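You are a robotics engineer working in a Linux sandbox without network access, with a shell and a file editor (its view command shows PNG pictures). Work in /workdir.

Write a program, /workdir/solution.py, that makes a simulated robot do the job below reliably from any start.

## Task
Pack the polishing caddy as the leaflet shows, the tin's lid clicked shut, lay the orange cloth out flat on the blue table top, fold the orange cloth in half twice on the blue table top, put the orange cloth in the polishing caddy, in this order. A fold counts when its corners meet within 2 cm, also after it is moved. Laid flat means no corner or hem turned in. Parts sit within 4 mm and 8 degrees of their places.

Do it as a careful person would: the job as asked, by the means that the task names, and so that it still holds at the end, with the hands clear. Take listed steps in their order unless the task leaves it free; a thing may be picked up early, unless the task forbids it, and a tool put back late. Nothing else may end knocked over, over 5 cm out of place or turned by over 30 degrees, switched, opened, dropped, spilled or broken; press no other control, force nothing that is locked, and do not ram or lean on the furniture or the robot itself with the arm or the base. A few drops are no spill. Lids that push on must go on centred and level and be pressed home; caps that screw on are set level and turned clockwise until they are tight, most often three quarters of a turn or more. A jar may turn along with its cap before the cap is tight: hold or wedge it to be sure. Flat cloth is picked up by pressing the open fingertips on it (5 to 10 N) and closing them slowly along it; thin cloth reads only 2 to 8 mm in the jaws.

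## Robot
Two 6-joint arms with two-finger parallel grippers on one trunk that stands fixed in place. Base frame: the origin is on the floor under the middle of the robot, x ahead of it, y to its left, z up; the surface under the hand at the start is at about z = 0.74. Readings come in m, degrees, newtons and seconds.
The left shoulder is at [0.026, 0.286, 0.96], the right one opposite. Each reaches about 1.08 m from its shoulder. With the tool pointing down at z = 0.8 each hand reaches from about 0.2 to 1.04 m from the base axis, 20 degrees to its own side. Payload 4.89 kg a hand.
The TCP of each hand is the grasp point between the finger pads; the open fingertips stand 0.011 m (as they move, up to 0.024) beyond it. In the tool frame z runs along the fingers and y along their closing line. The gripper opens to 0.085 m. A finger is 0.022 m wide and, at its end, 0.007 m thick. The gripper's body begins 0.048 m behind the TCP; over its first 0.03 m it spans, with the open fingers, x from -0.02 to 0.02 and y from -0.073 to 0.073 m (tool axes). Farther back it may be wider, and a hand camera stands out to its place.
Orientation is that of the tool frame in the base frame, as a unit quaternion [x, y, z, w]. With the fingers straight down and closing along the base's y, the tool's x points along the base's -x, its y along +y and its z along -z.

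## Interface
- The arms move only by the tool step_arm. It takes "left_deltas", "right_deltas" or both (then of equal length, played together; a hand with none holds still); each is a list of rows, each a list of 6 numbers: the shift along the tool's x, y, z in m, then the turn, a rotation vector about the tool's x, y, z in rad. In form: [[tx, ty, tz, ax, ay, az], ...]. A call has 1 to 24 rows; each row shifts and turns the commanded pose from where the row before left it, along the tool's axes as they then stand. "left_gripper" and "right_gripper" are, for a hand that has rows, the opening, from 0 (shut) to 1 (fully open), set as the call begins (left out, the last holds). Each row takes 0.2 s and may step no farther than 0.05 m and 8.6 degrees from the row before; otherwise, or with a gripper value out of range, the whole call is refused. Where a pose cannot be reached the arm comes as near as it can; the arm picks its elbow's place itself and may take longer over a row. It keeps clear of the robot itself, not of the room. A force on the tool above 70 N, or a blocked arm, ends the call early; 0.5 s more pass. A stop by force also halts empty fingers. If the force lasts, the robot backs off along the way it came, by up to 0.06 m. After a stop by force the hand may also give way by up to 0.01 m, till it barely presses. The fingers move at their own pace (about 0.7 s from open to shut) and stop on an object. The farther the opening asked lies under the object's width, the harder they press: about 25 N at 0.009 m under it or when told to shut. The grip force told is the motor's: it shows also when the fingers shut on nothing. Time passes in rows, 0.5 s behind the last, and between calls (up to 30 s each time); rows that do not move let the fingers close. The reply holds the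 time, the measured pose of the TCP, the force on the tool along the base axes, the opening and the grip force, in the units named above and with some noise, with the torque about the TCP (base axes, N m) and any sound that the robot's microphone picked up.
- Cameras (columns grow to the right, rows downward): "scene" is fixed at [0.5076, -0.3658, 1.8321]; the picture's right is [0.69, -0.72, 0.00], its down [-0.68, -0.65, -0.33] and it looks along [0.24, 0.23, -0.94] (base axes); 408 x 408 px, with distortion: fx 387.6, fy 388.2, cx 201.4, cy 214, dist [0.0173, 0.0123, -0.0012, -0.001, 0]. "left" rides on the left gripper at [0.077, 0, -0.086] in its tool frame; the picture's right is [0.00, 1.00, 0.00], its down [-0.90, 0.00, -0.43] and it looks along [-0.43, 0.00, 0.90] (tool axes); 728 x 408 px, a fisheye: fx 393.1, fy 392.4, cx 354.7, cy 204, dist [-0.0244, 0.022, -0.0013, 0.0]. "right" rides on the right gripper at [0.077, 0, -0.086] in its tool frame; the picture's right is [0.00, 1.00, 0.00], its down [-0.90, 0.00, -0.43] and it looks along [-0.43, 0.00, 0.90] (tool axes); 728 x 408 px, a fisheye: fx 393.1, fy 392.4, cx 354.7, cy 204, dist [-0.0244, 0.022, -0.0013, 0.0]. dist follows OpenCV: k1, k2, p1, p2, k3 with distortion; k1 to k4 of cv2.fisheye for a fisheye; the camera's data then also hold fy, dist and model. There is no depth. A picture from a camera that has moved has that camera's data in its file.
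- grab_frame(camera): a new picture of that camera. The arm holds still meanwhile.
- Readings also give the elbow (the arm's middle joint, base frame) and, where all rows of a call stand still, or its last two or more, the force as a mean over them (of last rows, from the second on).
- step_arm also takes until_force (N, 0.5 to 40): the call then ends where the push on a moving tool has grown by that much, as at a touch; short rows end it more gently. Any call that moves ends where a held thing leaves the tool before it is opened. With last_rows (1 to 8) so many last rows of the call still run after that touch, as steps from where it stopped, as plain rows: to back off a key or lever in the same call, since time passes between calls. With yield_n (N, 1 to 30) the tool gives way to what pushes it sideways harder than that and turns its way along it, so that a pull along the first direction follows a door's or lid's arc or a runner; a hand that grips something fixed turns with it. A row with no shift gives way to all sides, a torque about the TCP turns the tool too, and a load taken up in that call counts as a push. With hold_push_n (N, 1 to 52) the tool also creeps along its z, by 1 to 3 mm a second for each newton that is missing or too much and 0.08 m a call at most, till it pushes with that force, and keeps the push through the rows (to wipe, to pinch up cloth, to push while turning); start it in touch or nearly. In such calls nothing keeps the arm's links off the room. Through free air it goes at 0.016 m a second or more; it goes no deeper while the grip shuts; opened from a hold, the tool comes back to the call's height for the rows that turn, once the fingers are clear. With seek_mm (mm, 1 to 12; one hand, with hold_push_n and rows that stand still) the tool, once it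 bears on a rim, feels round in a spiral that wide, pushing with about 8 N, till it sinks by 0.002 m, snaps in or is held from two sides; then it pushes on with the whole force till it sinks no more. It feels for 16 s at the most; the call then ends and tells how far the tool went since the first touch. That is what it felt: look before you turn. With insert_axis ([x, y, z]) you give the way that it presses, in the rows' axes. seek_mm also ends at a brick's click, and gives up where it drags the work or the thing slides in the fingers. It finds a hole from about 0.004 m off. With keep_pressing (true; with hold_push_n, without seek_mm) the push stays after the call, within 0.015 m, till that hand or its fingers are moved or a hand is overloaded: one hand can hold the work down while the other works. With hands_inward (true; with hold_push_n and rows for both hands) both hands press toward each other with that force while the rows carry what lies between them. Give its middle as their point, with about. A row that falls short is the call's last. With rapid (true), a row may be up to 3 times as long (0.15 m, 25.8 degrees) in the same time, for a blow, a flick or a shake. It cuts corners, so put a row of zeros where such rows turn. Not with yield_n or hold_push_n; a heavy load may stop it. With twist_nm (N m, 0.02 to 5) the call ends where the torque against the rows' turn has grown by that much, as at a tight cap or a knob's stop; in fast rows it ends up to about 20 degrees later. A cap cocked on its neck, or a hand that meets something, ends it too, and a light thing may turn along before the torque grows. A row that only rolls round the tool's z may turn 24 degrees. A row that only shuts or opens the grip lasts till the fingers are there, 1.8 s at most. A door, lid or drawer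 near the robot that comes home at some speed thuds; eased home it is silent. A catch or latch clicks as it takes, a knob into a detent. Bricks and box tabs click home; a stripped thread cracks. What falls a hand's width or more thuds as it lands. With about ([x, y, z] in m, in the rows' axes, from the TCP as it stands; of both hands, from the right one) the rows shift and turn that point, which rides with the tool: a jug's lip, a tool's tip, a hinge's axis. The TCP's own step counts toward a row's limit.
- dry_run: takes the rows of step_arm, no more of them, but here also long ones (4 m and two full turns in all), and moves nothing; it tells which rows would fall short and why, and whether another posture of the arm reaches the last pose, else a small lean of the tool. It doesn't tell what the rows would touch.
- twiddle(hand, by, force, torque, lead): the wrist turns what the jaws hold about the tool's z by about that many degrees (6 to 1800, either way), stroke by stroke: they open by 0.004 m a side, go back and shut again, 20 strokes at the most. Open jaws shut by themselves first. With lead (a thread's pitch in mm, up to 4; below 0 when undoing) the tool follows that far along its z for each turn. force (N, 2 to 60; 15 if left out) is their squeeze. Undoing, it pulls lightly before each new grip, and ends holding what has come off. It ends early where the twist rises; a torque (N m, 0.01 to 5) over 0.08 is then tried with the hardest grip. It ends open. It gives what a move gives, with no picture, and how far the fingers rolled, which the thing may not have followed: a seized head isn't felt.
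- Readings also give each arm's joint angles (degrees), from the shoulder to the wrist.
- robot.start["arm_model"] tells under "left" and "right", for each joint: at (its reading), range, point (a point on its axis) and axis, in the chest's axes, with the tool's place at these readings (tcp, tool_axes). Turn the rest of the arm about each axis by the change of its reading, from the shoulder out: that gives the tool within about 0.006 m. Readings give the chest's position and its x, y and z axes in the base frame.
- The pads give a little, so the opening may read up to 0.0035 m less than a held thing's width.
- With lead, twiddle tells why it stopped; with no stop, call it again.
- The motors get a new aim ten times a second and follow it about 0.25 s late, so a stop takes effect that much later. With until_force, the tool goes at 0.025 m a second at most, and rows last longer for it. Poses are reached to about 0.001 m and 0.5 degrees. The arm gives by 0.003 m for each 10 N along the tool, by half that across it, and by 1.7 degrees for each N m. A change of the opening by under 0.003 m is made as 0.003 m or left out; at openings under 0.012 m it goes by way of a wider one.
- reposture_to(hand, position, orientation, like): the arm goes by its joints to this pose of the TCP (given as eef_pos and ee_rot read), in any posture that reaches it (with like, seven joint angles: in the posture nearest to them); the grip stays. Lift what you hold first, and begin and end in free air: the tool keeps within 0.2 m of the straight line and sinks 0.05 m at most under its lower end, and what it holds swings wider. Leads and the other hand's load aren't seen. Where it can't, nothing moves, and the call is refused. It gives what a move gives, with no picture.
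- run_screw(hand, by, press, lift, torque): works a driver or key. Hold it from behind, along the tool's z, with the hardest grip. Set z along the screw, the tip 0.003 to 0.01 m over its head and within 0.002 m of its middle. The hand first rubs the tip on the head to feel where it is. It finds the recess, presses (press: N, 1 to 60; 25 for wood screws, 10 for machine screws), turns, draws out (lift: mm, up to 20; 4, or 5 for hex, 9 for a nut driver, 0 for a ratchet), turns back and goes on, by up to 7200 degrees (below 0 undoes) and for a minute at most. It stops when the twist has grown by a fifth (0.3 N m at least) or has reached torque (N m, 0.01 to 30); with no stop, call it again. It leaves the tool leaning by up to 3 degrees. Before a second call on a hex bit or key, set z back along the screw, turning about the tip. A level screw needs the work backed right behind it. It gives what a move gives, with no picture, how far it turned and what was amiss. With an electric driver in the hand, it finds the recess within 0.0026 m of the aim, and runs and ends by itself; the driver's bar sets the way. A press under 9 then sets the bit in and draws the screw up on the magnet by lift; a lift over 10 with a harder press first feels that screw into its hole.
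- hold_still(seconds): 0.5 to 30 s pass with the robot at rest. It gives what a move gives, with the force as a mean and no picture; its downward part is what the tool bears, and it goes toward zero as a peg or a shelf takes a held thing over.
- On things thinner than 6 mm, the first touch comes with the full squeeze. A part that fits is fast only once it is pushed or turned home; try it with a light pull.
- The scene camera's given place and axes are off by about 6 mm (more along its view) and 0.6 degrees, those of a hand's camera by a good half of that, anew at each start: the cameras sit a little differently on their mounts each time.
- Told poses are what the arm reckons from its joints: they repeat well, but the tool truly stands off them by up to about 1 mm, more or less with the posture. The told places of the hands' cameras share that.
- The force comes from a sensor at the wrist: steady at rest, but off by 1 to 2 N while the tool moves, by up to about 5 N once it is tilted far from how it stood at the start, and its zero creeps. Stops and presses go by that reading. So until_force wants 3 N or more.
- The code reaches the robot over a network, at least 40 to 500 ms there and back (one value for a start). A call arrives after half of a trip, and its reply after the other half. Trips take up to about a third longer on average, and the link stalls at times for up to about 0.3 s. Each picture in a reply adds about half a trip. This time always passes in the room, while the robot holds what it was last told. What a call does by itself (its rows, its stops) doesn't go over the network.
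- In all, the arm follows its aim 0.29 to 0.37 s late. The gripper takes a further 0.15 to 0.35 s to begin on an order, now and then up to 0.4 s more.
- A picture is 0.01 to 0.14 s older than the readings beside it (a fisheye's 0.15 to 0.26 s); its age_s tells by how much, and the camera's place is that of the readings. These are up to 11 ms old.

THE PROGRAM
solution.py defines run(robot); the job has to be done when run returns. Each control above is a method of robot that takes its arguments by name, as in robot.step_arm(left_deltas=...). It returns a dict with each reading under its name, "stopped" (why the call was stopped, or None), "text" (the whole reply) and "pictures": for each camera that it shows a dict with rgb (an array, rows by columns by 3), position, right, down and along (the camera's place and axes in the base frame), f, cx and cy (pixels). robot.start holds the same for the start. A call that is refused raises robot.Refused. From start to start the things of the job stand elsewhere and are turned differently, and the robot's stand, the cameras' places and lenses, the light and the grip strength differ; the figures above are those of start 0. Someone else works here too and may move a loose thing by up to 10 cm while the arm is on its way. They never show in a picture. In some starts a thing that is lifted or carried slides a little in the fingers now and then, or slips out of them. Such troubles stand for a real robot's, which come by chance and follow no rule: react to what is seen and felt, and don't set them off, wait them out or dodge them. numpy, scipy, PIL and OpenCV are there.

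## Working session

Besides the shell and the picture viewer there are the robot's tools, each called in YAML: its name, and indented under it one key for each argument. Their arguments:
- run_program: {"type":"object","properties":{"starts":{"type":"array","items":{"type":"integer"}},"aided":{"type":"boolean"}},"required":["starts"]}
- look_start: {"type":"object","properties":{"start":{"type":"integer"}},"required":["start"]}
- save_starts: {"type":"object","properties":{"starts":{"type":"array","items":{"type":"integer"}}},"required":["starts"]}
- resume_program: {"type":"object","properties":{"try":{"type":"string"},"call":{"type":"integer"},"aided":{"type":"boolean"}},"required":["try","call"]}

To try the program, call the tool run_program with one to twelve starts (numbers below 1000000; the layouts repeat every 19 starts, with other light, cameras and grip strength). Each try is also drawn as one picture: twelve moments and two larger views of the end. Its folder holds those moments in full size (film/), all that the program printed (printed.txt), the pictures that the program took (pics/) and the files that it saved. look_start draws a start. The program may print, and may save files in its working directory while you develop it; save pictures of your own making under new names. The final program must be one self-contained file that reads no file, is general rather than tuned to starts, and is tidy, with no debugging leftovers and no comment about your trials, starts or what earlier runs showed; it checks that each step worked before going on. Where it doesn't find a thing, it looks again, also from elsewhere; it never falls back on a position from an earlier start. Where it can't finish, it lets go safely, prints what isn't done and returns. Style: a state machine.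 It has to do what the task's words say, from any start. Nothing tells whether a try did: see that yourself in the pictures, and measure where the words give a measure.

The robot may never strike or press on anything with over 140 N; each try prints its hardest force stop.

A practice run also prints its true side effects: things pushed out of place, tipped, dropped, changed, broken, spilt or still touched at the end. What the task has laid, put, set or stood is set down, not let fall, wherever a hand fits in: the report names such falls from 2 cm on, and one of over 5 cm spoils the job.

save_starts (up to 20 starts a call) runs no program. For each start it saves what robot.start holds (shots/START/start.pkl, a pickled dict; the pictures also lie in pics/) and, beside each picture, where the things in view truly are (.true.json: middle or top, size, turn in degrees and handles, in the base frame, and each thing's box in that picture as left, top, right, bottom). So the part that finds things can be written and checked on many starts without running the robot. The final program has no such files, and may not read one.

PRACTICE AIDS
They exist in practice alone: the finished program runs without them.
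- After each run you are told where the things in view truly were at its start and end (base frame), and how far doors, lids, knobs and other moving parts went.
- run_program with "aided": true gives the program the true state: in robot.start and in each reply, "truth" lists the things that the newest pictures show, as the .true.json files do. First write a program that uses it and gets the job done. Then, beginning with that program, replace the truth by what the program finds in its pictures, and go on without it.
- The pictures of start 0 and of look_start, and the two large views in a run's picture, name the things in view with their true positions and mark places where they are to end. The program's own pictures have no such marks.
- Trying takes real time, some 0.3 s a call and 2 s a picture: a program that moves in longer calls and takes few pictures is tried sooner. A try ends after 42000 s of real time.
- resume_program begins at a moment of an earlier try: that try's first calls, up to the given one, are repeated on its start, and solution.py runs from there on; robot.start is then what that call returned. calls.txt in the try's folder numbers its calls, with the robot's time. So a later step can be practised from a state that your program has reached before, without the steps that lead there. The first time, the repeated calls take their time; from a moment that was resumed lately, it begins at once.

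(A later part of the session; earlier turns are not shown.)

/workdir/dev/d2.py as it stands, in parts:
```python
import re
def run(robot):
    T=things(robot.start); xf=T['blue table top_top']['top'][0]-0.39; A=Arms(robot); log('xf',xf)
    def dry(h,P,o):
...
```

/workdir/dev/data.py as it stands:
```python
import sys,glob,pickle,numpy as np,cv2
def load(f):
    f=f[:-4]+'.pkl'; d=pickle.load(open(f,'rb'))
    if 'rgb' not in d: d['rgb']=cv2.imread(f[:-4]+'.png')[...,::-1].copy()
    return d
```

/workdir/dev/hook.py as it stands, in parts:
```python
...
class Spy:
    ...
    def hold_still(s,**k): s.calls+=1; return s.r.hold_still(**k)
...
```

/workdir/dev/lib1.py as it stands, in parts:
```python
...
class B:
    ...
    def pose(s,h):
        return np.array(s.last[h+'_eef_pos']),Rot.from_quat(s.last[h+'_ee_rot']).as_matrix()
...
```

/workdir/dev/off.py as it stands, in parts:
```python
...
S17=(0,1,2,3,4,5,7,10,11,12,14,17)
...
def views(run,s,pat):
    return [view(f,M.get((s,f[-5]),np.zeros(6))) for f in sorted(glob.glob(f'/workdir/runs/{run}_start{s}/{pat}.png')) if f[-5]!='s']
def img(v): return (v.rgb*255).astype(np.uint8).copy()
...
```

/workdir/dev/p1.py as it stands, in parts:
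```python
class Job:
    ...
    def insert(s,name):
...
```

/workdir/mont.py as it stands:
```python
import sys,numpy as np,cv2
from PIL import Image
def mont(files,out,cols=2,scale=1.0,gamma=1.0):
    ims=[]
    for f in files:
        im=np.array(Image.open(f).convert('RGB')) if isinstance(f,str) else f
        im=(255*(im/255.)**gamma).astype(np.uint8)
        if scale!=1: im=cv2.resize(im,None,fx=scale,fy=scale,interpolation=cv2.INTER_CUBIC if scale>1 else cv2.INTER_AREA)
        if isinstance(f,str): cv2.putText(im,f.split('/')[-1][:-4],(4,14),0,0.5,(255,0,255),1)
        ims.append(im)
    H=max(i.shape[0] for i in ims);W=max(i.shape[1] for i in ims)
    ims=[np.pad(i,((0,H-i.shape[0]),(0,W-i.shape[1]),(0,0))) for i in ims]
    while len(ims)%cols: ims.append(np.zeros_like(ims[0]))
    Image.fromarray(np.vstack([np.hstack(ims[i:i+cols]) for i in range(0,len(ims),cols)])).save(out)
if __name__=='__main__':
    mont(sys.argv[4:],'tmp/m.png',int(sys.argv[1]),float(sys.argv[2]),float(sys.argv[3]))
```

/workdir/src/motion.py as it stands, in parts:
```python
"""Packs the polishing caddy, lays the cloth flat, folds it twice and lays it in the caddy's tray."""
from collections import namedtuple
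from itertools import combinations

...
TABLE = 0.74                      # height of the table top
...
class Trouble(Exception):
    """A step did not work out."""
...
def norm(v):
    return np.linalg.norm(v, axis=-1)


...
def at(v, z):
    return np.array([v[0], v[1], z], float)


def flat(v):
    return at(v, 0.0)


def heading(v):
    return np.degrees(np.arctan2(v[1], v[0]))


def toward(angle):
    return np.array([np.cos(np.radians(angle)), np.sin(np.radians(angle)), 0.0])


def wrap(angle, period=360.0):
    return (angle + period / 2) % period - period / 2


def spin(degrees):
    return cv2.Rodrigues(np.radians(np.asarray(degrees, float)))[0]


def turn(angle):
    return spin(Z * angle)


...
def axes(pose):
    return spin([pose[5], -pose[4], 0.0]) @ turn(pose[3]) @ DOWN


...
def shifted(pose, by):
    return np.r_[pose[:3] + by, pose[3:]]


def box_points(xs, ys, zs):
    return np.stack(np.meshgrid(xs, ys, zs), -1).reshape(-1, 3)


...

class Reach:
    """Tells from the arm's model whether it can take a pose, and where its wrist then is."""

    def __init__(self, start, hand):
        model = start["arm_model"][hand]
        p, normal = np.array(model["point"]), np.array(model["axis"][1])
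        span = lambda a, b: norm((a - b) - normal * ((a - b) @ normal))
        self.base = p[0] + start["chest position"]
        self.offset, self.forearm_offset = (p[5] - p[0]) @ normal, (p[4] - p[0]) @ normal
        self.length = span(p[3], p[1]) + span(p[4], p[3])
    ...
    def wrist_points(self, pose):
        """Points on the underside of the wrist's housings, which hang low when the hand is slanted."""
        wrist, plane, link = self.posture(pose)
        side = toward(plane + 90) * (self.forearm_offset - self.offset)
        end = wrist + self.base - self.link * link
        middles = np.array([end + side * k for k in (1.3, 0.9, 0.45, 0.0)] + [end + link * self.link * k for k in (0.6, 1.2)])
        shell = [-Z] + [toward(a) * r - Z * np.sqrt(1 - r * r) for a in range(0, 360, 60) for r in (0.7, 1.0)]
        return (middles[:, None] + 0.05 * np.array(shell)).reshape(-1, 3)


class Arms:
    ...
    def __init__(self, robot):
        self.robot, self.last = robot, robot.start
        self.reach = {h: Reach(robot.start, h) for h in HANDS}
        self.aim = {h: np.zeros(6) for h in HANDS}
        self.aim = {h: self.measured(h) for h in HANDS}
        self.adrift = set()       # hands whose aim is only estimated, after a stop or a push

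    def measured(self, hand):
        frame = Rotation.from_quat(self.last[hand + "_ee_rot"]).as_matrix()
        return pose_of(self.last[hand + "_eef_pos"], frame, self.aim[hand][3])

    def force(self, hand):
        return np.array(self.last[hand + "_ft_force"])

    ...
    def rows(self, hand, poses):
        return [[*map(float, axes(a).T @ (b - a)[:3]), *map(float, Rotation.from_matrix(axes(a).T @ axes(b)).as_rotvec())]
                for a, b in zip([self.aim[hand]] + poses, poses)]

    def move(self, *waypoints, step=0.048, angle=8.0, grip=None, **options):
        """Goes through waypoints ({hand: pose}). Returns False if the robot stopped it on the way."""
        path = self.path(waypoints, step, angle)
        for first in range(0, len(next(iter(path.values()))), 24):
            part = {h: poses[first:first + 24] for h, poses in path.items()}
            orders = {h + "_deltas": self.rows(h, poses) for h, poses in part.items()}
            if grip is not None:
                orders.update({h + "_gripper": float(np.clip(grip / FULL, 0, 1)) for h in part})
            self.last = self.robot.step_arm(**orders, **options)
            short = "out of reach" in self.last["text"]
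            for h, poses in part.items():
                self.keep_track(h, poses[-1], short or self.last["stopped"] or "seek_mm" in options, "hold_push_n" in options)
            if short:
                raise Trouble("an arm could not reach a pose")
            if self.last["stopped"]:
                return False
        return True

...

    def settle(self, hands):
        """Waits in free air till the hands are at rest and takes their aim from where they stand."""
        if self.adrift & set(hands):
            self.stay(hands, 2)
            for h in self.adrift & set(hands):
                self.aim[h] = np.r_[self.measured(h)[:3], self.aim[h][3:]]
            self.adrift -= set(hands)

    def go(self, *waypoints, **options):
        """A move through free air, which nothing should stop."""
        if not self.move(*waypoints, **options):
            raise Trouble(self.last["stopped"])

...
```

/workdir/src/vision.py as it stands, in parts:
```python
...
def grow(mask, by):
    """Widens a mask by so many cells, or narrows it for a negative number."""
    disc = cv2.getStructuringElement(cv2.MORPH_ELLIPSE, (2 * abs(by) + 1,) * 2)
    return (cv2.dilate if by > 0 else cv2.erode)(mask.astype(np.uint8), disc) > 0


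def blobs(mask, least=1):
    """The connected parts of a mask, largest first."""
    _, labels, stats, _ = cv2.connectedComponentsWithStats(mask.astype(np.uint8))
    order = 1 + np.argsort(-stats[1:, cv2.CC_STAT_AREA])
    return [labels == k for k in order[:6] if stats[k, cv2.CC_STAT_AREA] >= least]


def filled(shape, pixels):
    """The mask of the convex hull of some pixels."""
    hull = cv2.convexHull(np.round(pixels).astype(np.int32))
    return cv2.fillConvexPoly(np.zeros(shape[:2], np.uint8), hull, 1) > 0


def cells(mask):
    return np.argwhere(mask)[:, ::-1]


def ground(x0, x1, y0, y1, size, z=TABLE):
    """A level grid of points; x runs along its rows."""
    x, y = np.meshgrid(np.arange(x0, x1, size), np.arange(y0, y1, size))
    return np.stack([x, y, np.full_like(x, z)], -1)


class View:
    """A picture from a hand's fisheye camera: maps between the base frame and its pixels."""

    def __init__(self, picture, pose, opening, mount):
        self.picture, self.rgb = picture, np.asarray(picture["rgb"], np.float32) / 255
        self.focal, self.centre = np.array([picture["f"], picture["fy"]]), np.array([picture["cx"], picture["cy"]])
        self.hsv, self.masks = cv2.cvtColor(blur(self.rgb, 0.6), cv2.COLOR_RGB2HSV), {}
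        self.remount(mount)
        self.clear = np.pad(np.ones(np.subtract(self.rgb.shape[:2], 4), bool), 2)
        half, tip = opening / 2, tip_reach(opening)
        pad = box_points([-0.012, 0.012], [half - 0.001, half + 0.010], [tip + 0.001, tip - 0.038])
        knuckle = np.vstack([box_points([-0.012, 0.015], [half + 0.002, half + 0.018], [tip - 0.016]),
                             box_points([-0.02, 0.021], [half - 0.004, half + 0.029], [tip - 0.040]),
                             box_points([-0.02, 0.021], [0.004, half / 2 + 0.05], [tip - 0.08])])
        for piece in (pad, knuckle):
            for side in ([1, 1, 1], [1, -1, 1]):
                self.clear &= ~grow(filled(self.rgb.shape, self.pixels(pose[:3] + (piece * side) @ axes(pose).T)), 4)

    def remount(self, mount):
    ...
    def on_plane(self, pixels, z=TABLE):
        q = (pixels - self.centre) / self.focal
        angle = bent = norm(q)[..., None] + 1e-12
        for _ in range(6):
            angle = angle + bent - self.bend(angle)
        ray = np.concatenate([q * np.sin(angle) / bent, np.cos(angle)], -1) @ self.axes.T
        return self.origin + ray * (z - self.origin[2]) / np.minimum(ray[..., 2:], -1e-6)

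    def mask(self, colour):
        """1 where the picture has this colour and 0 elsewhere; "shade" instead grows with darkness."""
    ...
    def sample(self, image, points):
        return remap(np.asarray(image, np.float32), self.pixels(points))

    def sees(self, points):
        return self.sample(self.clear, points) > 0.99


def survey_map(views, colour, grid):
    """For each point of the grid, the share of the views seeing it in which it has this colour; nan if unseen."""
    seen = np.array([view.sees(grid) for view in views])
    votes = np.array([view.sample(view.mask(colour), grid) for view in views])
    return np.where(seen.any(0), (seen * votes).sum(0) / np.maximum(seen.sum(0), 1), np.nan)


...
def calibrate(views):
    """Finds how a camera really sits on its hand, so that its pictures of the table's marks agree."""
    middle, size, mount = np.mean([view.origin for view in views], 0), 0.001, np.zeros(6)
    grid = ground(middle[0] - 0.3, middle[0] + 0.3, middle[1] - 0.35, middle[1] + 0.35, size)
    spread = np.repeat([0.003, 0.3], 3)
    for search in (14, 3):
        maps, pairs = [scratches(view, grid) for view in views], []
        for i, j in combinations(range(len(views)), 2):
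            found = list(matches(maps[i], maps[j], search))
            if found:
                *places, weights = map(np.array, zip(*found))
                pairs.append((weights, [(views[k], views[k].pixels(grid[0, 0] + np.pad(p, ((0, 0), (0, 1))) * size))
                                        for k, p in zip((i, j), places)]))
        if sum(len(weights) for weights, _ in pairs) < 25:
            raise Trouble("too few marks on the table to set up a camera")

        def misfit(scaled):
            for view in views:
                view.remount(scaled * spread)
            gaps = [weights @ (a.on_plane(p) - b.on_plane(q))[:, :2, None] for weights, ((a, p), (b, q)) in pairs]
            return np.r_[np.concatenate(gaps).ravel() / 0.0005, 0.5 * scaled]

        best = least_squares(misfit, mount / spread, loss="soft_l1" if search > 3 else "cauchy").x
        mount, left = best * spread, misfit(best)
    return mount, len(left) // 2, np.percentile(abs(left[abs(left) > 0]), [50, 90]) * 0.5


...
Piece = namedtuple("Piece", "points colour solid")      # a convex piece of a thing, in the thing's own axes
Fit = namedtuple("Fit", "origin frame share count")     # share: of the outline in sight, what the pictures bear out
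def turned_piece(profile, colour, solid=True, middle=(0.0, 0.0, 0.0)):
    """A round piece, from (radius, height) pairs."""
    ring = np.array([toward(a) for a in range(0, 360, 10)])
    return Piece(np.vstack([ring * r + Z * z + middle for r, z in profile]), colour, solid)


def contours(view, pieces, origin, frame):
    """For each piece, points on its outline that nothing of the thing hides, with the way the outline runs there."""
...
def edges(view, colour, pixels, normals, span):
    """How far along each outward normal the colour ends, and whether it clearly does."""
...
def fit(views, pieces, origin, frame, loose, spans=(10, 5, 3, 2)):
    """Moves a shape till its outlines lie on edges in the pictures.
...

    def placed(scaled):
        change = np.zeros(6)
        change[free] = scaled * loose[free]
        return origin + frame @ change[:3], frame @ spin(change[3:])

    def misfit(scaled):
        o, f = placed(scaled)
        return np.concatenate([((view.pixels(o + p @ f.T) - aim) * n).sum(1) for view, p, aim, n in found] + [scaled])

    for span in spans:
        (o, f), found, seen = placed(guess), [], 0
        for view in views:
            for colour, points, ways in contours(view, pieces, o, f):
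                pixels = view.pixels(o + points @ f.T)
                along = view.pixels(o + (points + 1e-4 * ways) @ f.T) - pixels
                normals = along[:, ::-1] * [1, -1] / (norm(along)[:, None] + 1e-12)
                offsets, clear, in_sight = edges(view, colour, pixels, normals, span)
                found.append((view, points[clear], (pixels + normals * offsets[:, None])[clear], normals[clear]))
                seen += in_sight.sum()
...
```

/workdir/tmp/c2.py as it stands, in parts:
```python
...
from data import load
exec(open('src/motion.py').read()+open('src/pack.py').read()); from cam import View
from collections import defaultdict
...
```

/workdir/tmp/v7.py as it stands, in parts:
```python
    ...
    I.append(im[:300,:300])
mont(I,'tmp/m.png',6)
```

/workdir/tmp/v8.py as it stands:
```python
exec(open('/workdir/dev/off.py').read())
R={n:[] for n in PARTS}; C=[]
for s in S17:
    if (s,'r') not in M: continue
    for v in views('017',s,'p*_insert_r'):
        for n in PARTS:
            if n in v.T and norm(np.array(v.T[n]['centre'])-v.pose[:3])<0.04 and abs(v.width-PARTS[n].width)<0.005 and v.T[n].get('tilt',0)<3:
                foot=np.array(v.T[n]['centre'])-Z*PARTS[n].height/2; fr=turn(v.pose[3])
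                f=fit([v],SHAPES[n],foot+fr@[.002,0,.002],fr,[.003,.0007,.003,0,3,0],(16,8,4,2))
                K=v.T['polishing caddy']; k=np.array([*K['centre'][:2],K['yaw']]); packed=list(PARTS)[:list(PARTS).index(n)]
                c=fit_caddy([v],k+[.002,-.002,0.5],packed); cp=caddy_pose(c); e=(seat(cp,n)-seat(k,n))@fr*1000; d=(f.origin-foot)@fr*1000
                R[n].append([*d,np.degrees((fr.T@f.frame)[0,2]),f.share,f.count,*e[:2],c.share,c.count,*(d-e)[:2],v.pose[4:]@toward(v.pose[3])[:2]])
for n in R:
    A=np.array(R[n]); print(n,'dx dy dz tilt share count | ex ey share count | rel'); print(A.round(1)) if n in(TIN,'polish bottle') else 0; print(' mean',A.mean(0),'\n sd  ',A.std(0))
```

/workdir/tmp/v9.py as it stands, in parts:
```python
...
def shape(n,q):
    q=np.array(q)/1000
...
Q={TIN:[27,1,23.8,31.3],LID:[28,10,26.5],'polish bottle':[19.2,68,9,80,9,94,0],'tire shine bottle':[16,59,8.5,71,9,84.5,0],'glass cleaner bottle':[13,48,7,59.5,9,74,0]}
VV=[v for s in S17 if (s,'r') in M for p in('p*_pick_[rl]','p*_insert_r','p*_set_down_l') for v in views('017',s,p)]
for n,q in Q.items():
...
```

```bash
cd /workdir && python3 - <<'EOF'
s=open('src/motion.py').read()
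s=s.replace('''from collections import namedtuple
''','''import re
from collections import Counter, namedtuple
''')
s=s.replace('''        middles = np.array([end + side * k for k in (1.3, 0.9, 0.45, 0.0)] + [end + link * self.link * k for k in (0.6, 1.2)])
        shell = [-Z] + [toward(a) * r - Z * np.sqrt(1 - r * r) for a in range(0, 360, 60) for r in (0.7, 1.0)]
        return (middles[:, None] + 0.05 * np.array(shell)).reshape(-1, 3)
''','''        middles = np.array([end + side * k for k in (0.9, 0.45, 0.0)] + [end + link * self.link * k for k in (0.6, 1.2)])
        return np.vstack([(middles[:, None] + 0.05 * BOWL).reshape(-1, 3), end + side + 0.07 * BOWL])
''')
s=s.replace('''class Reach:
''','''BOWL = np.array([-Z] + [toward(a) * r - Z * np.sqrt(1 - r * r) for a in range(0, 360, 60) for r in (0.7, 1.0)])


class Reach:
''')
s=s.replace('''        self.adrift = set()       # hands whose aim is only estimated, after a stop or a push
''','''        self.adrift = set()       # hands whose aim is only estimated, after a stop or a push
        self.clicked = False
''')
s=s.replace('''            short = "out of reach" in self.last["text"]
''','''            self.clicked |= bool(re.search("heard:.*(snap|click)", self.last["text"]))
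            short = "out of reach" in self.last["text"]
''')
a=s.index('    def settle(self'); b=s.index('    def go(self')
s=s[:a]+'''    def rest(self):
        """Waits till the hands are at rest; those in free air then take their aim from where they stand."""
        self.last = self.robot.hold_still(seconds=0.5)
        for hand in [h for h in self.adrift if norm(self.force(h)) < 3]:
            self.aim[hand] = np.r_[self.measured(hand)[:3], self.aim[hand][3:]]
            self.adrift.remove(hand)

'''+s[b:]
s=s.replace('''def box_points(''','''def raised(pose, z):
    """The pose, lifted to the height z if it is lower."""
    return shifted(pose, Z * max(0.0, z - pose[2]))


def placed(points, pose):
    """From tool axes to the base frame."""
    return pose[:3] + points @ axes(pose).T


def box_points(''')
open('src/motion.py','w').write(s)

s=open('src/vision.py').read()
s=s.replace('''                self.clear &= ~grow(filled(self.rgb.shape, self.pixels(pose[:3] + (piece * side) @ axes(pose).T)), 4)
''','''                self.hide(placed(piece * side, pose))

    def hide(self, points):
        """Marks what lies behind these points as out of sight."""
        self.clear &= ~grow(filled(self.rgb.shape, self.pixels(points)), 4)
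''')
s=s.replace('''            raise Trouble("too few marks on the table to set up a camera")
''','''            break
''').replace('''        best = least_squares(misfit, mount / spread, loss="soft_l1" if search > 3 else "cauchy").x
        mount, left = best * spread, misfit(best)
    return mount, len(left) // 2, np.percentile(abs(left[abs(left) > 0]), [50, 90]) * 0.5
''','''        mount = spread * least_squares(misfit, mount / spread, loss="soft_l1" if search > 3 else "cauchy").x
        misfit(mount / spread)
    return mount
''')
s=s.replace('def placed(scaled)','def moved(scaled)').replace('placed(scaled)','moved(scaled)').replace('placed(guess)','moved(guess)')
open('src/vision.py','w').write(s)
EOF
cat > src/pack.py <<'EOF'


# ---------------------------------------------------------------- the things

# width, height: of the part; grip: height of the fingertips over its foot; well: where it goes along the row
Part = namedtuple("Part", "width height grip well")
PARTS = {"wax tin": Part(0.054, 0.034, 0.020, -0.070),         # in the leaflet's order
         "wax tin lid": Part(0.056, 0.013, 0.002, -0.070),
         "polish bottle": Part(0.038, 0.096, 0.034, -0.010),
         "tire shine bottle": Part(0.032, 0.086, 0.029, 0.041),
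         "glass cleaner bottle": Part(0.026, 0.076, 0.028, 0.0865)}
TIN, LID = list(PARTS)[:2]
WELL_ROW, TRAY = 0.1055, -0.035   # the caddy's own y of its wells and of its tray's middle
FLOOR, BLOCK, RIM = TABLE + 0.004, TABLE + 0.020, TABLE + 0.030
CLOTH = 0.312                     # length of the cloth's sides


def on_caddy(caddy, points):
    """From the caddy's own x and y, and a height, to the base frame. caddy is [x, y, yaw]."""
    return np.asarray(points, float) @ turn(caddy[2]).T + flat(caddy)


def seat(caddy, name):
    return on_caddy(caddy, [PARTS[name].well, WELL_ROW, FLOOR + (0.0235 if name == LID else 0.0)])


def support(caddy, point):
    """The height at which a thing would stand at this point."""
    x, y, _ = flat(point - caddy) @ turn(caddy[2])
    return TABLE if abs(x) > 0.11 or abs(y) > 0.14 else FLOOR if y < 0.07 else BLOCK


def outline(corners, gap=0.012):
    return np.vstack([np.linspace(a, b, int(norm(b - a) / gap) + 2) for a, b in zip(corners, np.roll(corners, -1, 0))])


def rectangle(x0, x1, y0, y1, z):
    return np.array([[x0, y0, z], [x1, y0, z], [x1, y1, z], [x0, y1, z]])


def as_posts(points, radius):
    return np.insert(np.reshape(points, (-1, 3)), 2, radius, axis=1)
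EOF
cat > src/finders.py <<'EOF'


# ---------------------------------------------------------------- finding things

def bottle(colour, radius, shoulder, neck_radius, neck, top):
    return [turned_piece([(radius, 0.001), (radius, shoulder), (neck_radius, neck)], colour),
            turned_piece([(0.009, neck), (0.009, top)], "white")]


WAX = turned_piece([(0.0236, 0.0335)], "gold", False)
SHAPES = dict(zip(PARTS, (
    [turned_piece([(0.0272, 0.002), (0.0272, 0.016)], "gold"), turned_piece([(0.0275, 0.016), (0.0275, 0.033)], None), WAX],
    [turned_piece([(0.0277, 0.0), (0.0277, 0.012), (0.0265, 0.013)], "gold")],
    bottle("red", 0.0192, 0.069, 0.010, 0.080, 0.0945),
    bottle("purple", 0.016, 0.059, 0.0085, 0.071, 0.0845),
    bottle("teal", 0.013, 0.049, 0.007, 0.059, 0.075))))
NOTHING = Fit(np.zeros(3), np.eye(3), 0.0, 0)
Cloth = namedtuple("Cloth", "corners area whole")       # corners run anticlockwise; whole: none of it is out of sight


def body(name, place):
    return place.origin + np.vstack([piece.points for piece in SHAPES[name]]) @ place.frame.T


def upright(place):
    return place.frame[2, 2] > 0.98


def sure(found, share=0.6):
    return found.share > share and found.count >= 15


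def find_edge(views):
    """The x of the table's front edge, from cameras that stand over the table."""
    grid, votes = ground(0.2, 0.7, -0.5, 0.5, 0.002), 0
    xs = grid[0, :, 0]
    for view in views:
        top = view.sample(view.mask("table"), grid) > 0.5
        floor = view.sees(grid) & ~grow(top, 1)
        votes += (np.roll(top, -3, 1) & np.roll(floor, 3, 1)).sum(0) * (xs < view.origin[0] - 0.02)
    if votes.max() < 100:
        raise Trouble("the table's edge is not in sight")
    near = (votes > votes.max() / 2) & (abs(xs - xs[votes.argmax()]) < 0.012)
    return np.average(xs[near], weights=votes[near])


def find_leaflet(views, edge):
    """Posts that stand for the leaflet, which leans back from its lower edge."""
    grid = ground(edge + 0.2, edge + 0.74, -0.58, 0.45, 0.005)
    paper = blobs(grow(grow(grow(survey_map(views, "white", grid) > 0.6, -1), 3), -2), 200)
    if not paper:
        return np.zeros((0, 4))
    corners = spots(grid, cv2.approxPolyDP(cv2.convexHull(cells(paper[0]).astype(np.float32)), 2.0, True)[:, 0])
    a, b = max(zip(corners, np.roll(corners, -1, 0)), key=lambda side: side[0][1] - side[1][1])
    half = max(0.42 - norm(a - b) / 2, 0.21)
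    sheet = [outline(rectangle(near, 0.19 - near, -half, half, z), 0.03) for near, z in ((0.0, 0.06), (0.03, 0.15), (0.06, 0.265))]
    return as_posts(np.vstack(sheet) @ turn(heading(a - b) - 90).T + (a + b) / 2, 0.01)


def fit_caddy(views, guess, packed, loose=0.004, spans=(8, 4, 2, 2)):
    boxes = [Piece(box_points([-0.11, 0.11], ys, [0.0, top - TABLE]), "shade", True)
             for ys, top in (([-0.1405, 0.0705], RIM), ([0.0705, 0.1405], BLOCK))]
    wells = [turned_piece([(part.width / 2 + 0.001, BLOCK - TABLE)], "shade", False, (part.well, WELL_ROW, 0.0))
             for name, part in PARTS.items() if name != LID and name not in packed]
    return fit(views, boxes + wells, at(guess, TABLE), turn(guess[2]), [loose, loose, 0, 0, 0, loose * 400], spans)


def find_caddy(views, edge, packed, known=None):
    """Looks for a dark oblong on the table; its wells, or how it stood before, tell which end is which."""
    size, best = 0.006, (0, None)
    grid, around = ground(edge - 0.1, edge + 0.75, -0.9, 0.35, size, TABLE + 0.015), ground(-0.18, 0.181, -0.18, 0.181, size)
    dark = np.nan_to_num(survey_map(views, "black", grid) - survey_map(views, "table", grid)) * (grid[..., 0] > edge)
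    for yaw in range(0, 180, 4):
        outside = (abs(around @ turn(yaw))[..., :2] - [0.11, 0.14]).max(-1)
        score = cv2.filter2D(dark, -1, np.where(outside < 0, 1.0, -1.0 * (outside < 0.025)), borderType=cv2.BORDER_CONSTANT)
        if score.max() > best[0]:
            best = score.max(), at(grid.reshape(-1, 3)[score.argmax()], yaw)
    if best[1] is None:
        return NOTHING
    guess = best[1]
    yaws = [guess[2], guess[2] - 180] if known is None else [known[2] + wrap(guess[2] - known[2], 180)]
    return max((fit_caddy(views, at(guess, yaw), packed, 0.008, (16, 8, 4, 2, 2)) for yaw in yaws), key=lambda found: found.count)


def sightings(views, name, edge):
    """Patches of the part's colour and about its size, as points at its height; the best seen come first."""
    part, found = PARTS[name], []
    colour = "yellow" if name in (TIN, LID) else SHAPES[name][0].colour
    for view in views:
        for blob in blobs(grow(grow(grow(view.mask(colour) * view.clear > 0, -1), 5), -4), 120):
            points = view.on_plane(cells(blob)[::3], TABLE + min(part.height * 0.9, 0.035))
            middle = points.mean(0)
            area = blob.sum() * (norm(middle - view.origin) / view.focal[0]) ** 2
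            if 0.3 < area / part.width ** 2 < 4 and edge < middle[0] < edge + 0.78 and abs(middle[1]) < 0.8:
                found.append((view, points))
    return sorted(found, key=lambda seen: norm(seen[1].mean(0) - seen[0].origin))


def refit(views, name, place, spans=(10, 5, 3, 2)):
    """Fits a part that should still be about where it was."""
    loose = [0.006, 0.006, 0, 0, 0, 0] if place.frame[2, 2] > 0.999 else [0.004, 0.004, 0.006, 8, 5, 0]
    return fit(views, SHAPES[name], place.origin, place.frame, loose, spans)


def guesses(view, points, name, caddy):
    """How a part may stand, lean or lie, given a patch of its colour."""
    part, pixels = PARTS[name], view.pixels(points)
    floor = support(caddy, points.mean(0))
    foot = at(view.on_plane(pixels, points[0, 2] + floor - TABLE).mean(0), floor)
    yield Fit(foot, np.eye(3), 0, 0)
    if name not in (TIN, LID):
        points = view.on_plane(pixels, floor + part.width / 2)
        long = np.linalg.svd(points - points.mean(0), full_matrices=False)[2][0]
        for way in (long, -long):
            yield Fit(points.mean(0) - way * part.height * 0.42, np.column_stack([Z, np.cross(way, Z), way]), 0, 0)
    yield Fit(foot + Z * 0.004, spin([3, 3, 0]), 0, 0)


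def find_part(views, name, edge, caddy):
    seen, best = sightings(views, name, edge), NOTHING
    for view, points in seen[:8]:
        witnesses = [other for other, patch in seen if norm(patch.mean(0) - points.mean(0)) < 0.05][:3]
        for guess in guesses(view, points, name, caddy):
            found = refit(witnesses, name, refit([view], name, guess, (16, 8, 4)), (5, 3, 2))
            best = max(best, found, key=lambda f: f.share * min(f.count, 40))
            if sure(best, 0.72):
                return best
    return best


def find_cloth(views, middle):
    """The largest four-sided figure inside the outline of the cloth that lies around middle."""
    size = 0.0015
    grid = ground(middle[0] - 0.34, middle[0] + 0.34, middle[1] - 0.34, middle[1] + 0.34, size, TABLE + 0.003)
    share = survey_map(views, "cloth", grid)
    found = blobs(grow(grow(share > 0.5, -1), 1), 3000)
    if not found:
        return None
    rim = max(cv2.findContours(found[0].astype(np.uint8), cv2.RETR_EXTERNAL, cv2.CHAIN_APPROX_NONE)[0], key=len)
    hull = cv2.approxPolyDP(cv2.convexHull(rim), 0.7, True)[:, 0].astype(np.float32)
    best = max(combinations(hull, 4), key=lambda four: cv2.contourArea(np.array(four)), default=None)
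    whole = not (grow(found[0], 3) & np.pad(np.isnan(share[1:-1, 1:-1]), 1, constant_values=True)).any()
    return best and Cloth(spots(grid, best), cv2.contourArea(rim) * size ** 2, whole)
EOF
python3 - <<'EOF'
s=open('/workdir/src/vision.py').read()
s=s.replace('''class View:''','''def spots(grid, places):
    """The points of a grid at these columns and rows."""
    return grid[0, 0] + np.pad(places, ((0, 0), (0, 1))) * (grid[0, 1, 0] - grid[0, 0, 0])


class View:''')
s=s.replace('''                pairs.append((weights, [(views[k], views[k].pixels(grid[0, 0] + np.pad(p, ((0, 0), (0, 1))) * size))
                                        for k, p in zip((i, j), places)]))''','''                pairs.append((weights, [(views[k], views[k].pixels(spots(grid, p))) for k, p in zip((i, j), places)]))''')
s=s.replace('''    middle, size, mount = np.mean([view.origin for view in views], 0), 0.001, np.zeros(6)
    grid = ground(middle[0] - 0.3, middle[0] + 0.3, middle[1] - 0.35, middle[1] + 0.35, size)''','''    middle, mount = np.mean([view.origin for view in views], 0), np.zeros(6)
    grid = ground(middle[0] - 0.3, middle[0] + 0.35, middle[1] - 0.35, middle[1] + 0.35, 0.001)''')
open('/workdir/src/vision.py','w').write(s)
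EOF
cat > tmp/v4.py <<'EOF'
exec(open('/workdir/dev/off.py').read())
for s in S17:
    V=views('017',s,'p0*_survey_[lr]'); T=V[-1].all; t=time.time()
    e=find_edge(V); c=find_caddy(V[1::2],e,()); cp=at(c.origin,heading(c.frame[:,0])); out=[]
    for n in PARTS:
        f=find_part(V,n,e,cp); out.append(f"{((f.origin-T[n]['centre'])[:2]*1000).round(0)} {f.share:.2f}{'' if upright(f) else 'L'}")
    wrong=[]
    for v in V[::2]:
      for a,b in((TIN,LID),(LID,TIN)):
        g=Fit(at(T[a]['centre'],TABLE),np.eye(3),0,0); g2=Fit(g.origin+Z*.004,spin([3,3,0]),0,0)
        wrong.append([refit([v],b,refit([v],b,x,(16,8,4)),(5,3,2)).share for x in(g,g2)])
    print(s,'edge',round((e-T['blue table top_top']['top'][0]+.4)*1000,1),*out,np.reshape(wrong,(3,4)).max(0),round(time.time()-t,1))
EOF
python3 tmp/v4.py; python3 tmp/v8.py | grep -A1 -E "mean"
```

```text
0 edge 0.0 [ 0. -1.] 0.95 [ 2. -1.] 1.00 [ 1. -1.] 0.91 [ 1. -1.] 0.95 [-0. -0.] 0.93 [0.6  0.89 0.39 0.67] 1.2
1 edge -1.1 [ 0. -1.] 0.83 [-0. -1.] 0.98 [-1. -0.] 0.94 [-0. -0.] 0.94 [-0. -0.] 0.97 [0.53 0.94 0.33 0.86] 1.2
2 edge 0.1 [0. 0.] 0.83 [-0. -0.] 0.97 [0. 1.] 0.92 [-0.  0.] 0.96 [-0.  1.] 0.94 [0.49 0.87 0.3  0.71] 1.2
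3 edge 0.2 [0. 1.] 0.92 [0. 0.] 0.98 [1. 0.] 0.92 [0. 0.] 0.96 [-0.  1.] 0.92 [0.48 0.95 0.4  0.82] 1.2
4 edge 1.6 [-0.  0.] 0.87 [-1.  0.] 0.99 [-0.  0.] 0.83 [-0. -1.] 0.94 [-0. -1.] 0.86 [0.6  0.98 0.44 0.78] 1.2
5 edge 1.5 [-320. -177.] 0.84L [ 1. -1.] 0.97 [ 0. -2.] 0.92 [ 1. -1.] 0.95 [ 1. -0.] 0.89 [0.62 0.91 0.53 0.97] 1.0
7 edge -1.5 [-0. -0.] 0.86 [-0.  0.] 0.97 [0. 0.] 0.91 [-0.  0.] 0.91 [1. 0.] 0.97 [0.56 0.91 1.   1.  ] 1.2
10 edge -0.2 [1. 1.] 0.87 [0. 1.] 0.94 [2. 2.] 0.88 [1. 1.] 0.90 [1. 1.] 0.97 [1.  1.  0.4 1. ] 1.1
11 edge -0.2 [-0. -0.] 0.85 [-0.  0.] 1.00 [ 1. -0.] 0.90 [1. 1.] 0.97 [1. 0.] 0.91 [0.62 0.92 1.   1.  ] 1.1
12 edge 0.1 [-1. -1.] 0.85 [-1. -0.] 0.99 [-0.  0.] 0.88 [-0.  0.] 0.89 [-0.  0.] 0.89 [0.65 0.89 0.39 1.  ] 1.2
14 edge -0.8 [-0.  1.] 0.74 [-0.  0.] 0.99 [1. 0.] 0.75 [-0.  0.] 0.95 [0. 1.] 0.96 [0.41 0.79 0.41 1.  ] 1.6
17 edge 0.2 [1. 0.] 0.92 [ 1. -1.] 1.00 [1. 0.] 0.85 [ 1. -0.] 0.91 [ 1. -0.] 0.90 [0.72 0.94 0.59 0.69] 1.1Traceback (most recent call last):
  File "/workdir/tmp/v8.py", line 11, in <module>
    c=fit_caddy([v],k+[.002,-.002,0.5],packed); cp=caddy_pose(c); e=(seat(cp,n)-seat(k,n))@fr*1000; d=(f.origin-foot)@fr*1000
                                                   ^^^^^^^^^^
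NameError: name 'caddy_pose' is not defined
```

```bash
cd /workdir && python3 - <<'EOF'
s=open('src/finders.py').read()
a=s.index('def guesses('); b=s.index('def find_cloth')
s=s[:a]+'''def guesses(view, points, name, caddy, standing):
    """How a part may stand, or else lean or lie, given a patch of its colour."""
    part, pixels, floor = PARTS[name], view.pixels(points), support(caddy, points.mean(0))
    foot = at(view.on_plane(pixels, points[0, 2] + floor - TABLE).mean(0), floor)
    if standing:
        return [Fit(foot, np.eye(3), 0, 0)]
    points = view.on_plane(pixels, floor + part.width / 2)
    long = np.linalg.svd(points - points.mean(0), full_matrices=False)[2][0]
    return [Fit(points.mean(0) - way * part.height * 0.42, np.column_stack([Z, np.cross(way, Z), way]), 0, 0)
            for way in (long, -long) if name not in TWIN] + [Fit(foot + Z * 0.004, spin([3, 3, 0]), 0, 0)]


def find_part(views, name, edge, caddy, known):
    """Looks for a part by its colour and shape. known holds where the parts were last seen."""
    seen, best, twin = sightings(views, name, edge), NOTHING, TWIN.get(name)
    for standing, (view, points) in product((True, False), seen[:10]):
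        if twin in known and norm(flat(points.mean(0) - known[twin].origin)) < 0.035:
            continue
        witnesses = [other for other, patch in seen if norm(patch.mean(0) - points.mean(0)) < 0.05][:3]
        attempt = lambda shape, guess: refit(witnesses, shape, refit([view], shape, guess, (16, 8, 4)), (5, 3, 2))
        for guess in guesses(view, points, name, caddy, standing):
            found = attempt(name, guess)
            if not (standing and twin and attempt(twin, guess).count > found.count):
                best = max(best, found, key=lambda f: f.share * min(f.count, 40))
        if sure(best, 0.72):
            break
    return best


'''+s[b:]
s=s.replace('''NOTHING = Fit''','''TWIN = {TIN: LID, LID: TIN}       # these two look alike from above
NOTHING = Fit''').replace('if name in (TIN, LID) else','if name in TWIN else')
open('src/finders.py','w').write(s)
s=open('src/motion.py').read()
s=s.replace('import combinations','import combinations, product')
open('src/motion.py','w').write(s)
EOF
cat > tmp/v4.py <<'EOF'
exec(open('/workdir/dev/off.py').read())
for s in S17:
    V=views('017',s,'p0*_survey_[lr]'); T=V[-1].all; t=time.time()
    e=find_edge(V); c=find_caddy(V[1::2],e,()); cp=at(c.origin,heading(c.frame[:,0])); out=[]
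    for n in PARTS:
        f=find_part(V,n,e,cp,{}); out.append(f"{((f.origin-T[n]['centre'])[:2]*1000).round(0)} {f.share:.2f}{'' if upright(f) else 'L'}")
    wrong=[]
    for a,b in((TIN,LID),(LID,TIN)):
        g=Fit(at(T[a]['centre'],TABLE),np.eye(3),0,0)
        for W in (V[::2],V[:1],V[2:3],V[4:5]): wrong.append([refit(W,n,refit(W,n,g,(16,8,4)),(5,3,2)).count for n in(a,b)])
    print(s,*out,wrong,round(time.time()-t,1))
EOF
python3 tmp/v4.py; sed -i 's/cp=caddy_pose(c)/cp=at(c.origin,heading(c.frame[:,0]))/' tmp/v8.py; python3 tmp/v8.py | grep -A1 -E "mean"
```

```text
0 [ 0. -1.] 0.95 [ 2. -1.] 1.00 [ 1. -1.] 0.91 [ 1. -1.] 0.95 [-0. -0.] 0.93 [[312, 150], [104, 54], [97, 53], [111, 59], [99, 46], [0, 0], [99, 46], [0, 0]] 1.2
1 [ 0. -1.] 0.83 [-0. -1.] 0.98 [-1. -0.] 0.94 [-0. -0.] 0.94 [-0. -0.] 0.97 [[236, 138], [68, 52], [88, 49], [87, 47], [289, 124], [97, 33], [94, 35], [99, 32]] 1.2
2 [0. 0.] 0.83 [-0. -0.] 0.97 [0. 1.] 0.92 [-0.  0.] 0.96 [-0.  1.] 0.94 [[200, 109], [70, 46], [86, 49], [91, 46], [192, 84], [0, 0], [97, 34], [96, 33]] 1.6
3 [0. 1.] 0.92 [0. 0.] 0.98 [1. 0.] 0.92 [0. 0.] 0.96 [-0.  1.] 0.92 [[280, 137], [93, 48], [91, 48], [89, 45], [275, 118], [98, 37], [80, 36], [98, 30]] 1.3
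4 [-0.  0.] 0.87 [-1.  0.] 0.99 [-0.  0.] 0.83 [-0. -1.] 0.94 [-0. -1.] 0.86 [[251, 135], [69, 57], [97, 46], [73, 59], [294, 131], [99, 34], [96, 46], [99, 42]] 1.3
5 [ 0. -2.] 0.86 [ 1. -1.] 0.97 [ 0. -2.] 0.92 [ 1. -1.] 0.95 [ 1. -0.] 0.89 [[276, 171], [92, 61], [83, 58], [103, 46], [153, 71], [0, 0], [95, 30], [58, 33]] 1.2
7 [-0. -0.] 0.86 [-0.  0.] 0.97 [0. 0.] 0.91 [-0.  0.] 0.91 [1. 0.] 0.97 [[280, 155], [90, 55], [98, 54], [87, 46], [180, 105], [33, 33], [97, 44], [49, 28]] 1.3
10 [1. 1.] 0.87 [0. 1.] 0.94 [2. 2.] 0.88 [1. 1.] 0.90 [1. 1.] 0.97 [[199, 128], [16, 16], [96, 49], [89, 58], [280, 107], [98, 39], [95, 36], [96, 34]] 1.2
11 [-0. -0.] 0.85 [-0.  0.] 1.00 [ 1. -0.] 0.90 [1. 1.] 0.97 [1. 0.] 0.91 [[285, 168], [103, 53], [95, 60], [98, 61], [121, 64], [21, 19], [0, 0], [99, 45]] 1.3
12 [-1. -1.] 0.85 [-1. -0.] 0.99 [-0.  0.] 0.88 [-0.  0.] 0.89 [-0.  0.] 0.89 [[258, 158], [74, 53], [102, 57], [94, 50], [294, 101], [99, 29], [98, 29], [93, 36]] 1.3
14 [-0.  1.] 0.74 [-0.  0.] 0.99 [1. 0.] 0.75 [-0.  0.] 0.95 [0. 1.] 0.96 [[150, 61], [52, 26], [94, 40], [0, 0], [295, 113], [99, 32], [99, 30], [97, 33]] 2.0
17 [1. 0.] 0.92 [ 1. -1.] 1.00 [1. 0.] 0.85 [ 1. -0.] 0.91 [ 1. -0.] 0.90 [[200, 98], [97, 45], [62, 36], [43, 31], [257, 129], [100, 48], [99, 33], [57, 38]] 1.3
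 mean [ -0.35   0.06   0.57  -0.12   0.94  84.09   0.25   0.17   0.77 279.55  -0.6   -0.11   3.71] 
 sd   [ 0.75  0.66  0.65  0.25  0.06  5.47  1.37  0.78  0.04 34.86  1.23  0.64  8.82]
--
 mean [  0.08   0.17   0.08  -0.36   0.74  44.7    0.03  -0.18   0.89 238.8    0.05   0.34   3.  ] 
 sd   [ 0.42  0.52  0.58  0.43  0.07  5.33  0.8   1.05  0.03 21.95  0.62  1.19  9.01]
--
 mean [  2.79   0.1   -4.3   -2.48   0.95  46.22  -0.05  -0.15   0.61 144.33   2.84   0.25   6.49] 
 sd   [ 1.03  0.62  1.33  1.54  0.07  8.74  0.83  1.01  0.12 36.73  1.64  0.86  9.42]
--
 mean [  2.08   0.08  -4.09  -2.65   0.94  35.    -0.34   0.41   0.61 113.33   2.42  -0.33   4.32] 
 sd   [ 1.24  0.44  2.45  2.04  0.1   6.57  1.19  1.08  0.13 39.53  1.7   0.9   6.98]
--
 mean [ -0.31   0.05   0.36   0.13   0.88  27.44  -0.5    0.27   0.77 104.22   0.19  -0.21   4.45] 
 sd   [ 1.43  0.72  1.81  2.48  0.08  5.56  0.83  1.19  0.06 12.61  1.59  0.84  6.82]
```

```bash
cd /workdir && cat > tmp/v10.py <<'EOF'
exec(open('/workdir/dev/off.py').read())
I=[]
for n in list(PARTS)[2:]:
  k=0
  for s in S17:
    if (s,'r') not in M: continue
    for v in views('017',s,'p*_insert_r'):
        if n in v.T and norm(np.array(v.T[n]['centre'])-v.pose[:3])<0.04 and abs(v.width-PARTS[n].width)<0.005 and v.T[n].get('tilt',0)<1 and k<4:
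            foot=np.array(v.T[n]['centre'])-Z*PARTS[n].height/2; fr=turn(v.pose[3]); k+=1
            im=img(v); im[~v.clear]=im[~v.clear]//2+np.array([0,0,90],np.uint8); im=cv2.resize(im,None,fx=2,fy=2)
            for col,p,w in contours(v,SHAPES[n],foot,fr):
                px=v.pixels(foot+p@fr.T); a=v.pixels(foot+(p+1e-4*w)@fr.T)-px; o,g,si=edges(v,col,px,a[:,::-1]*[1,-1]/norm(a)[:,None],4)
                for q,gg in zip(px,g): cv2.circle(im,tuple(np.round(q*2+.5).astype(int).tolist()),2,(0,255,0) if gg else (255,255,0),-1)
            I.append(im[296:,480:940])
mont(I,'tmp/m.png',4,0.8)
EOF
python3 tmp/v10.py
```

```text
(no output)
```

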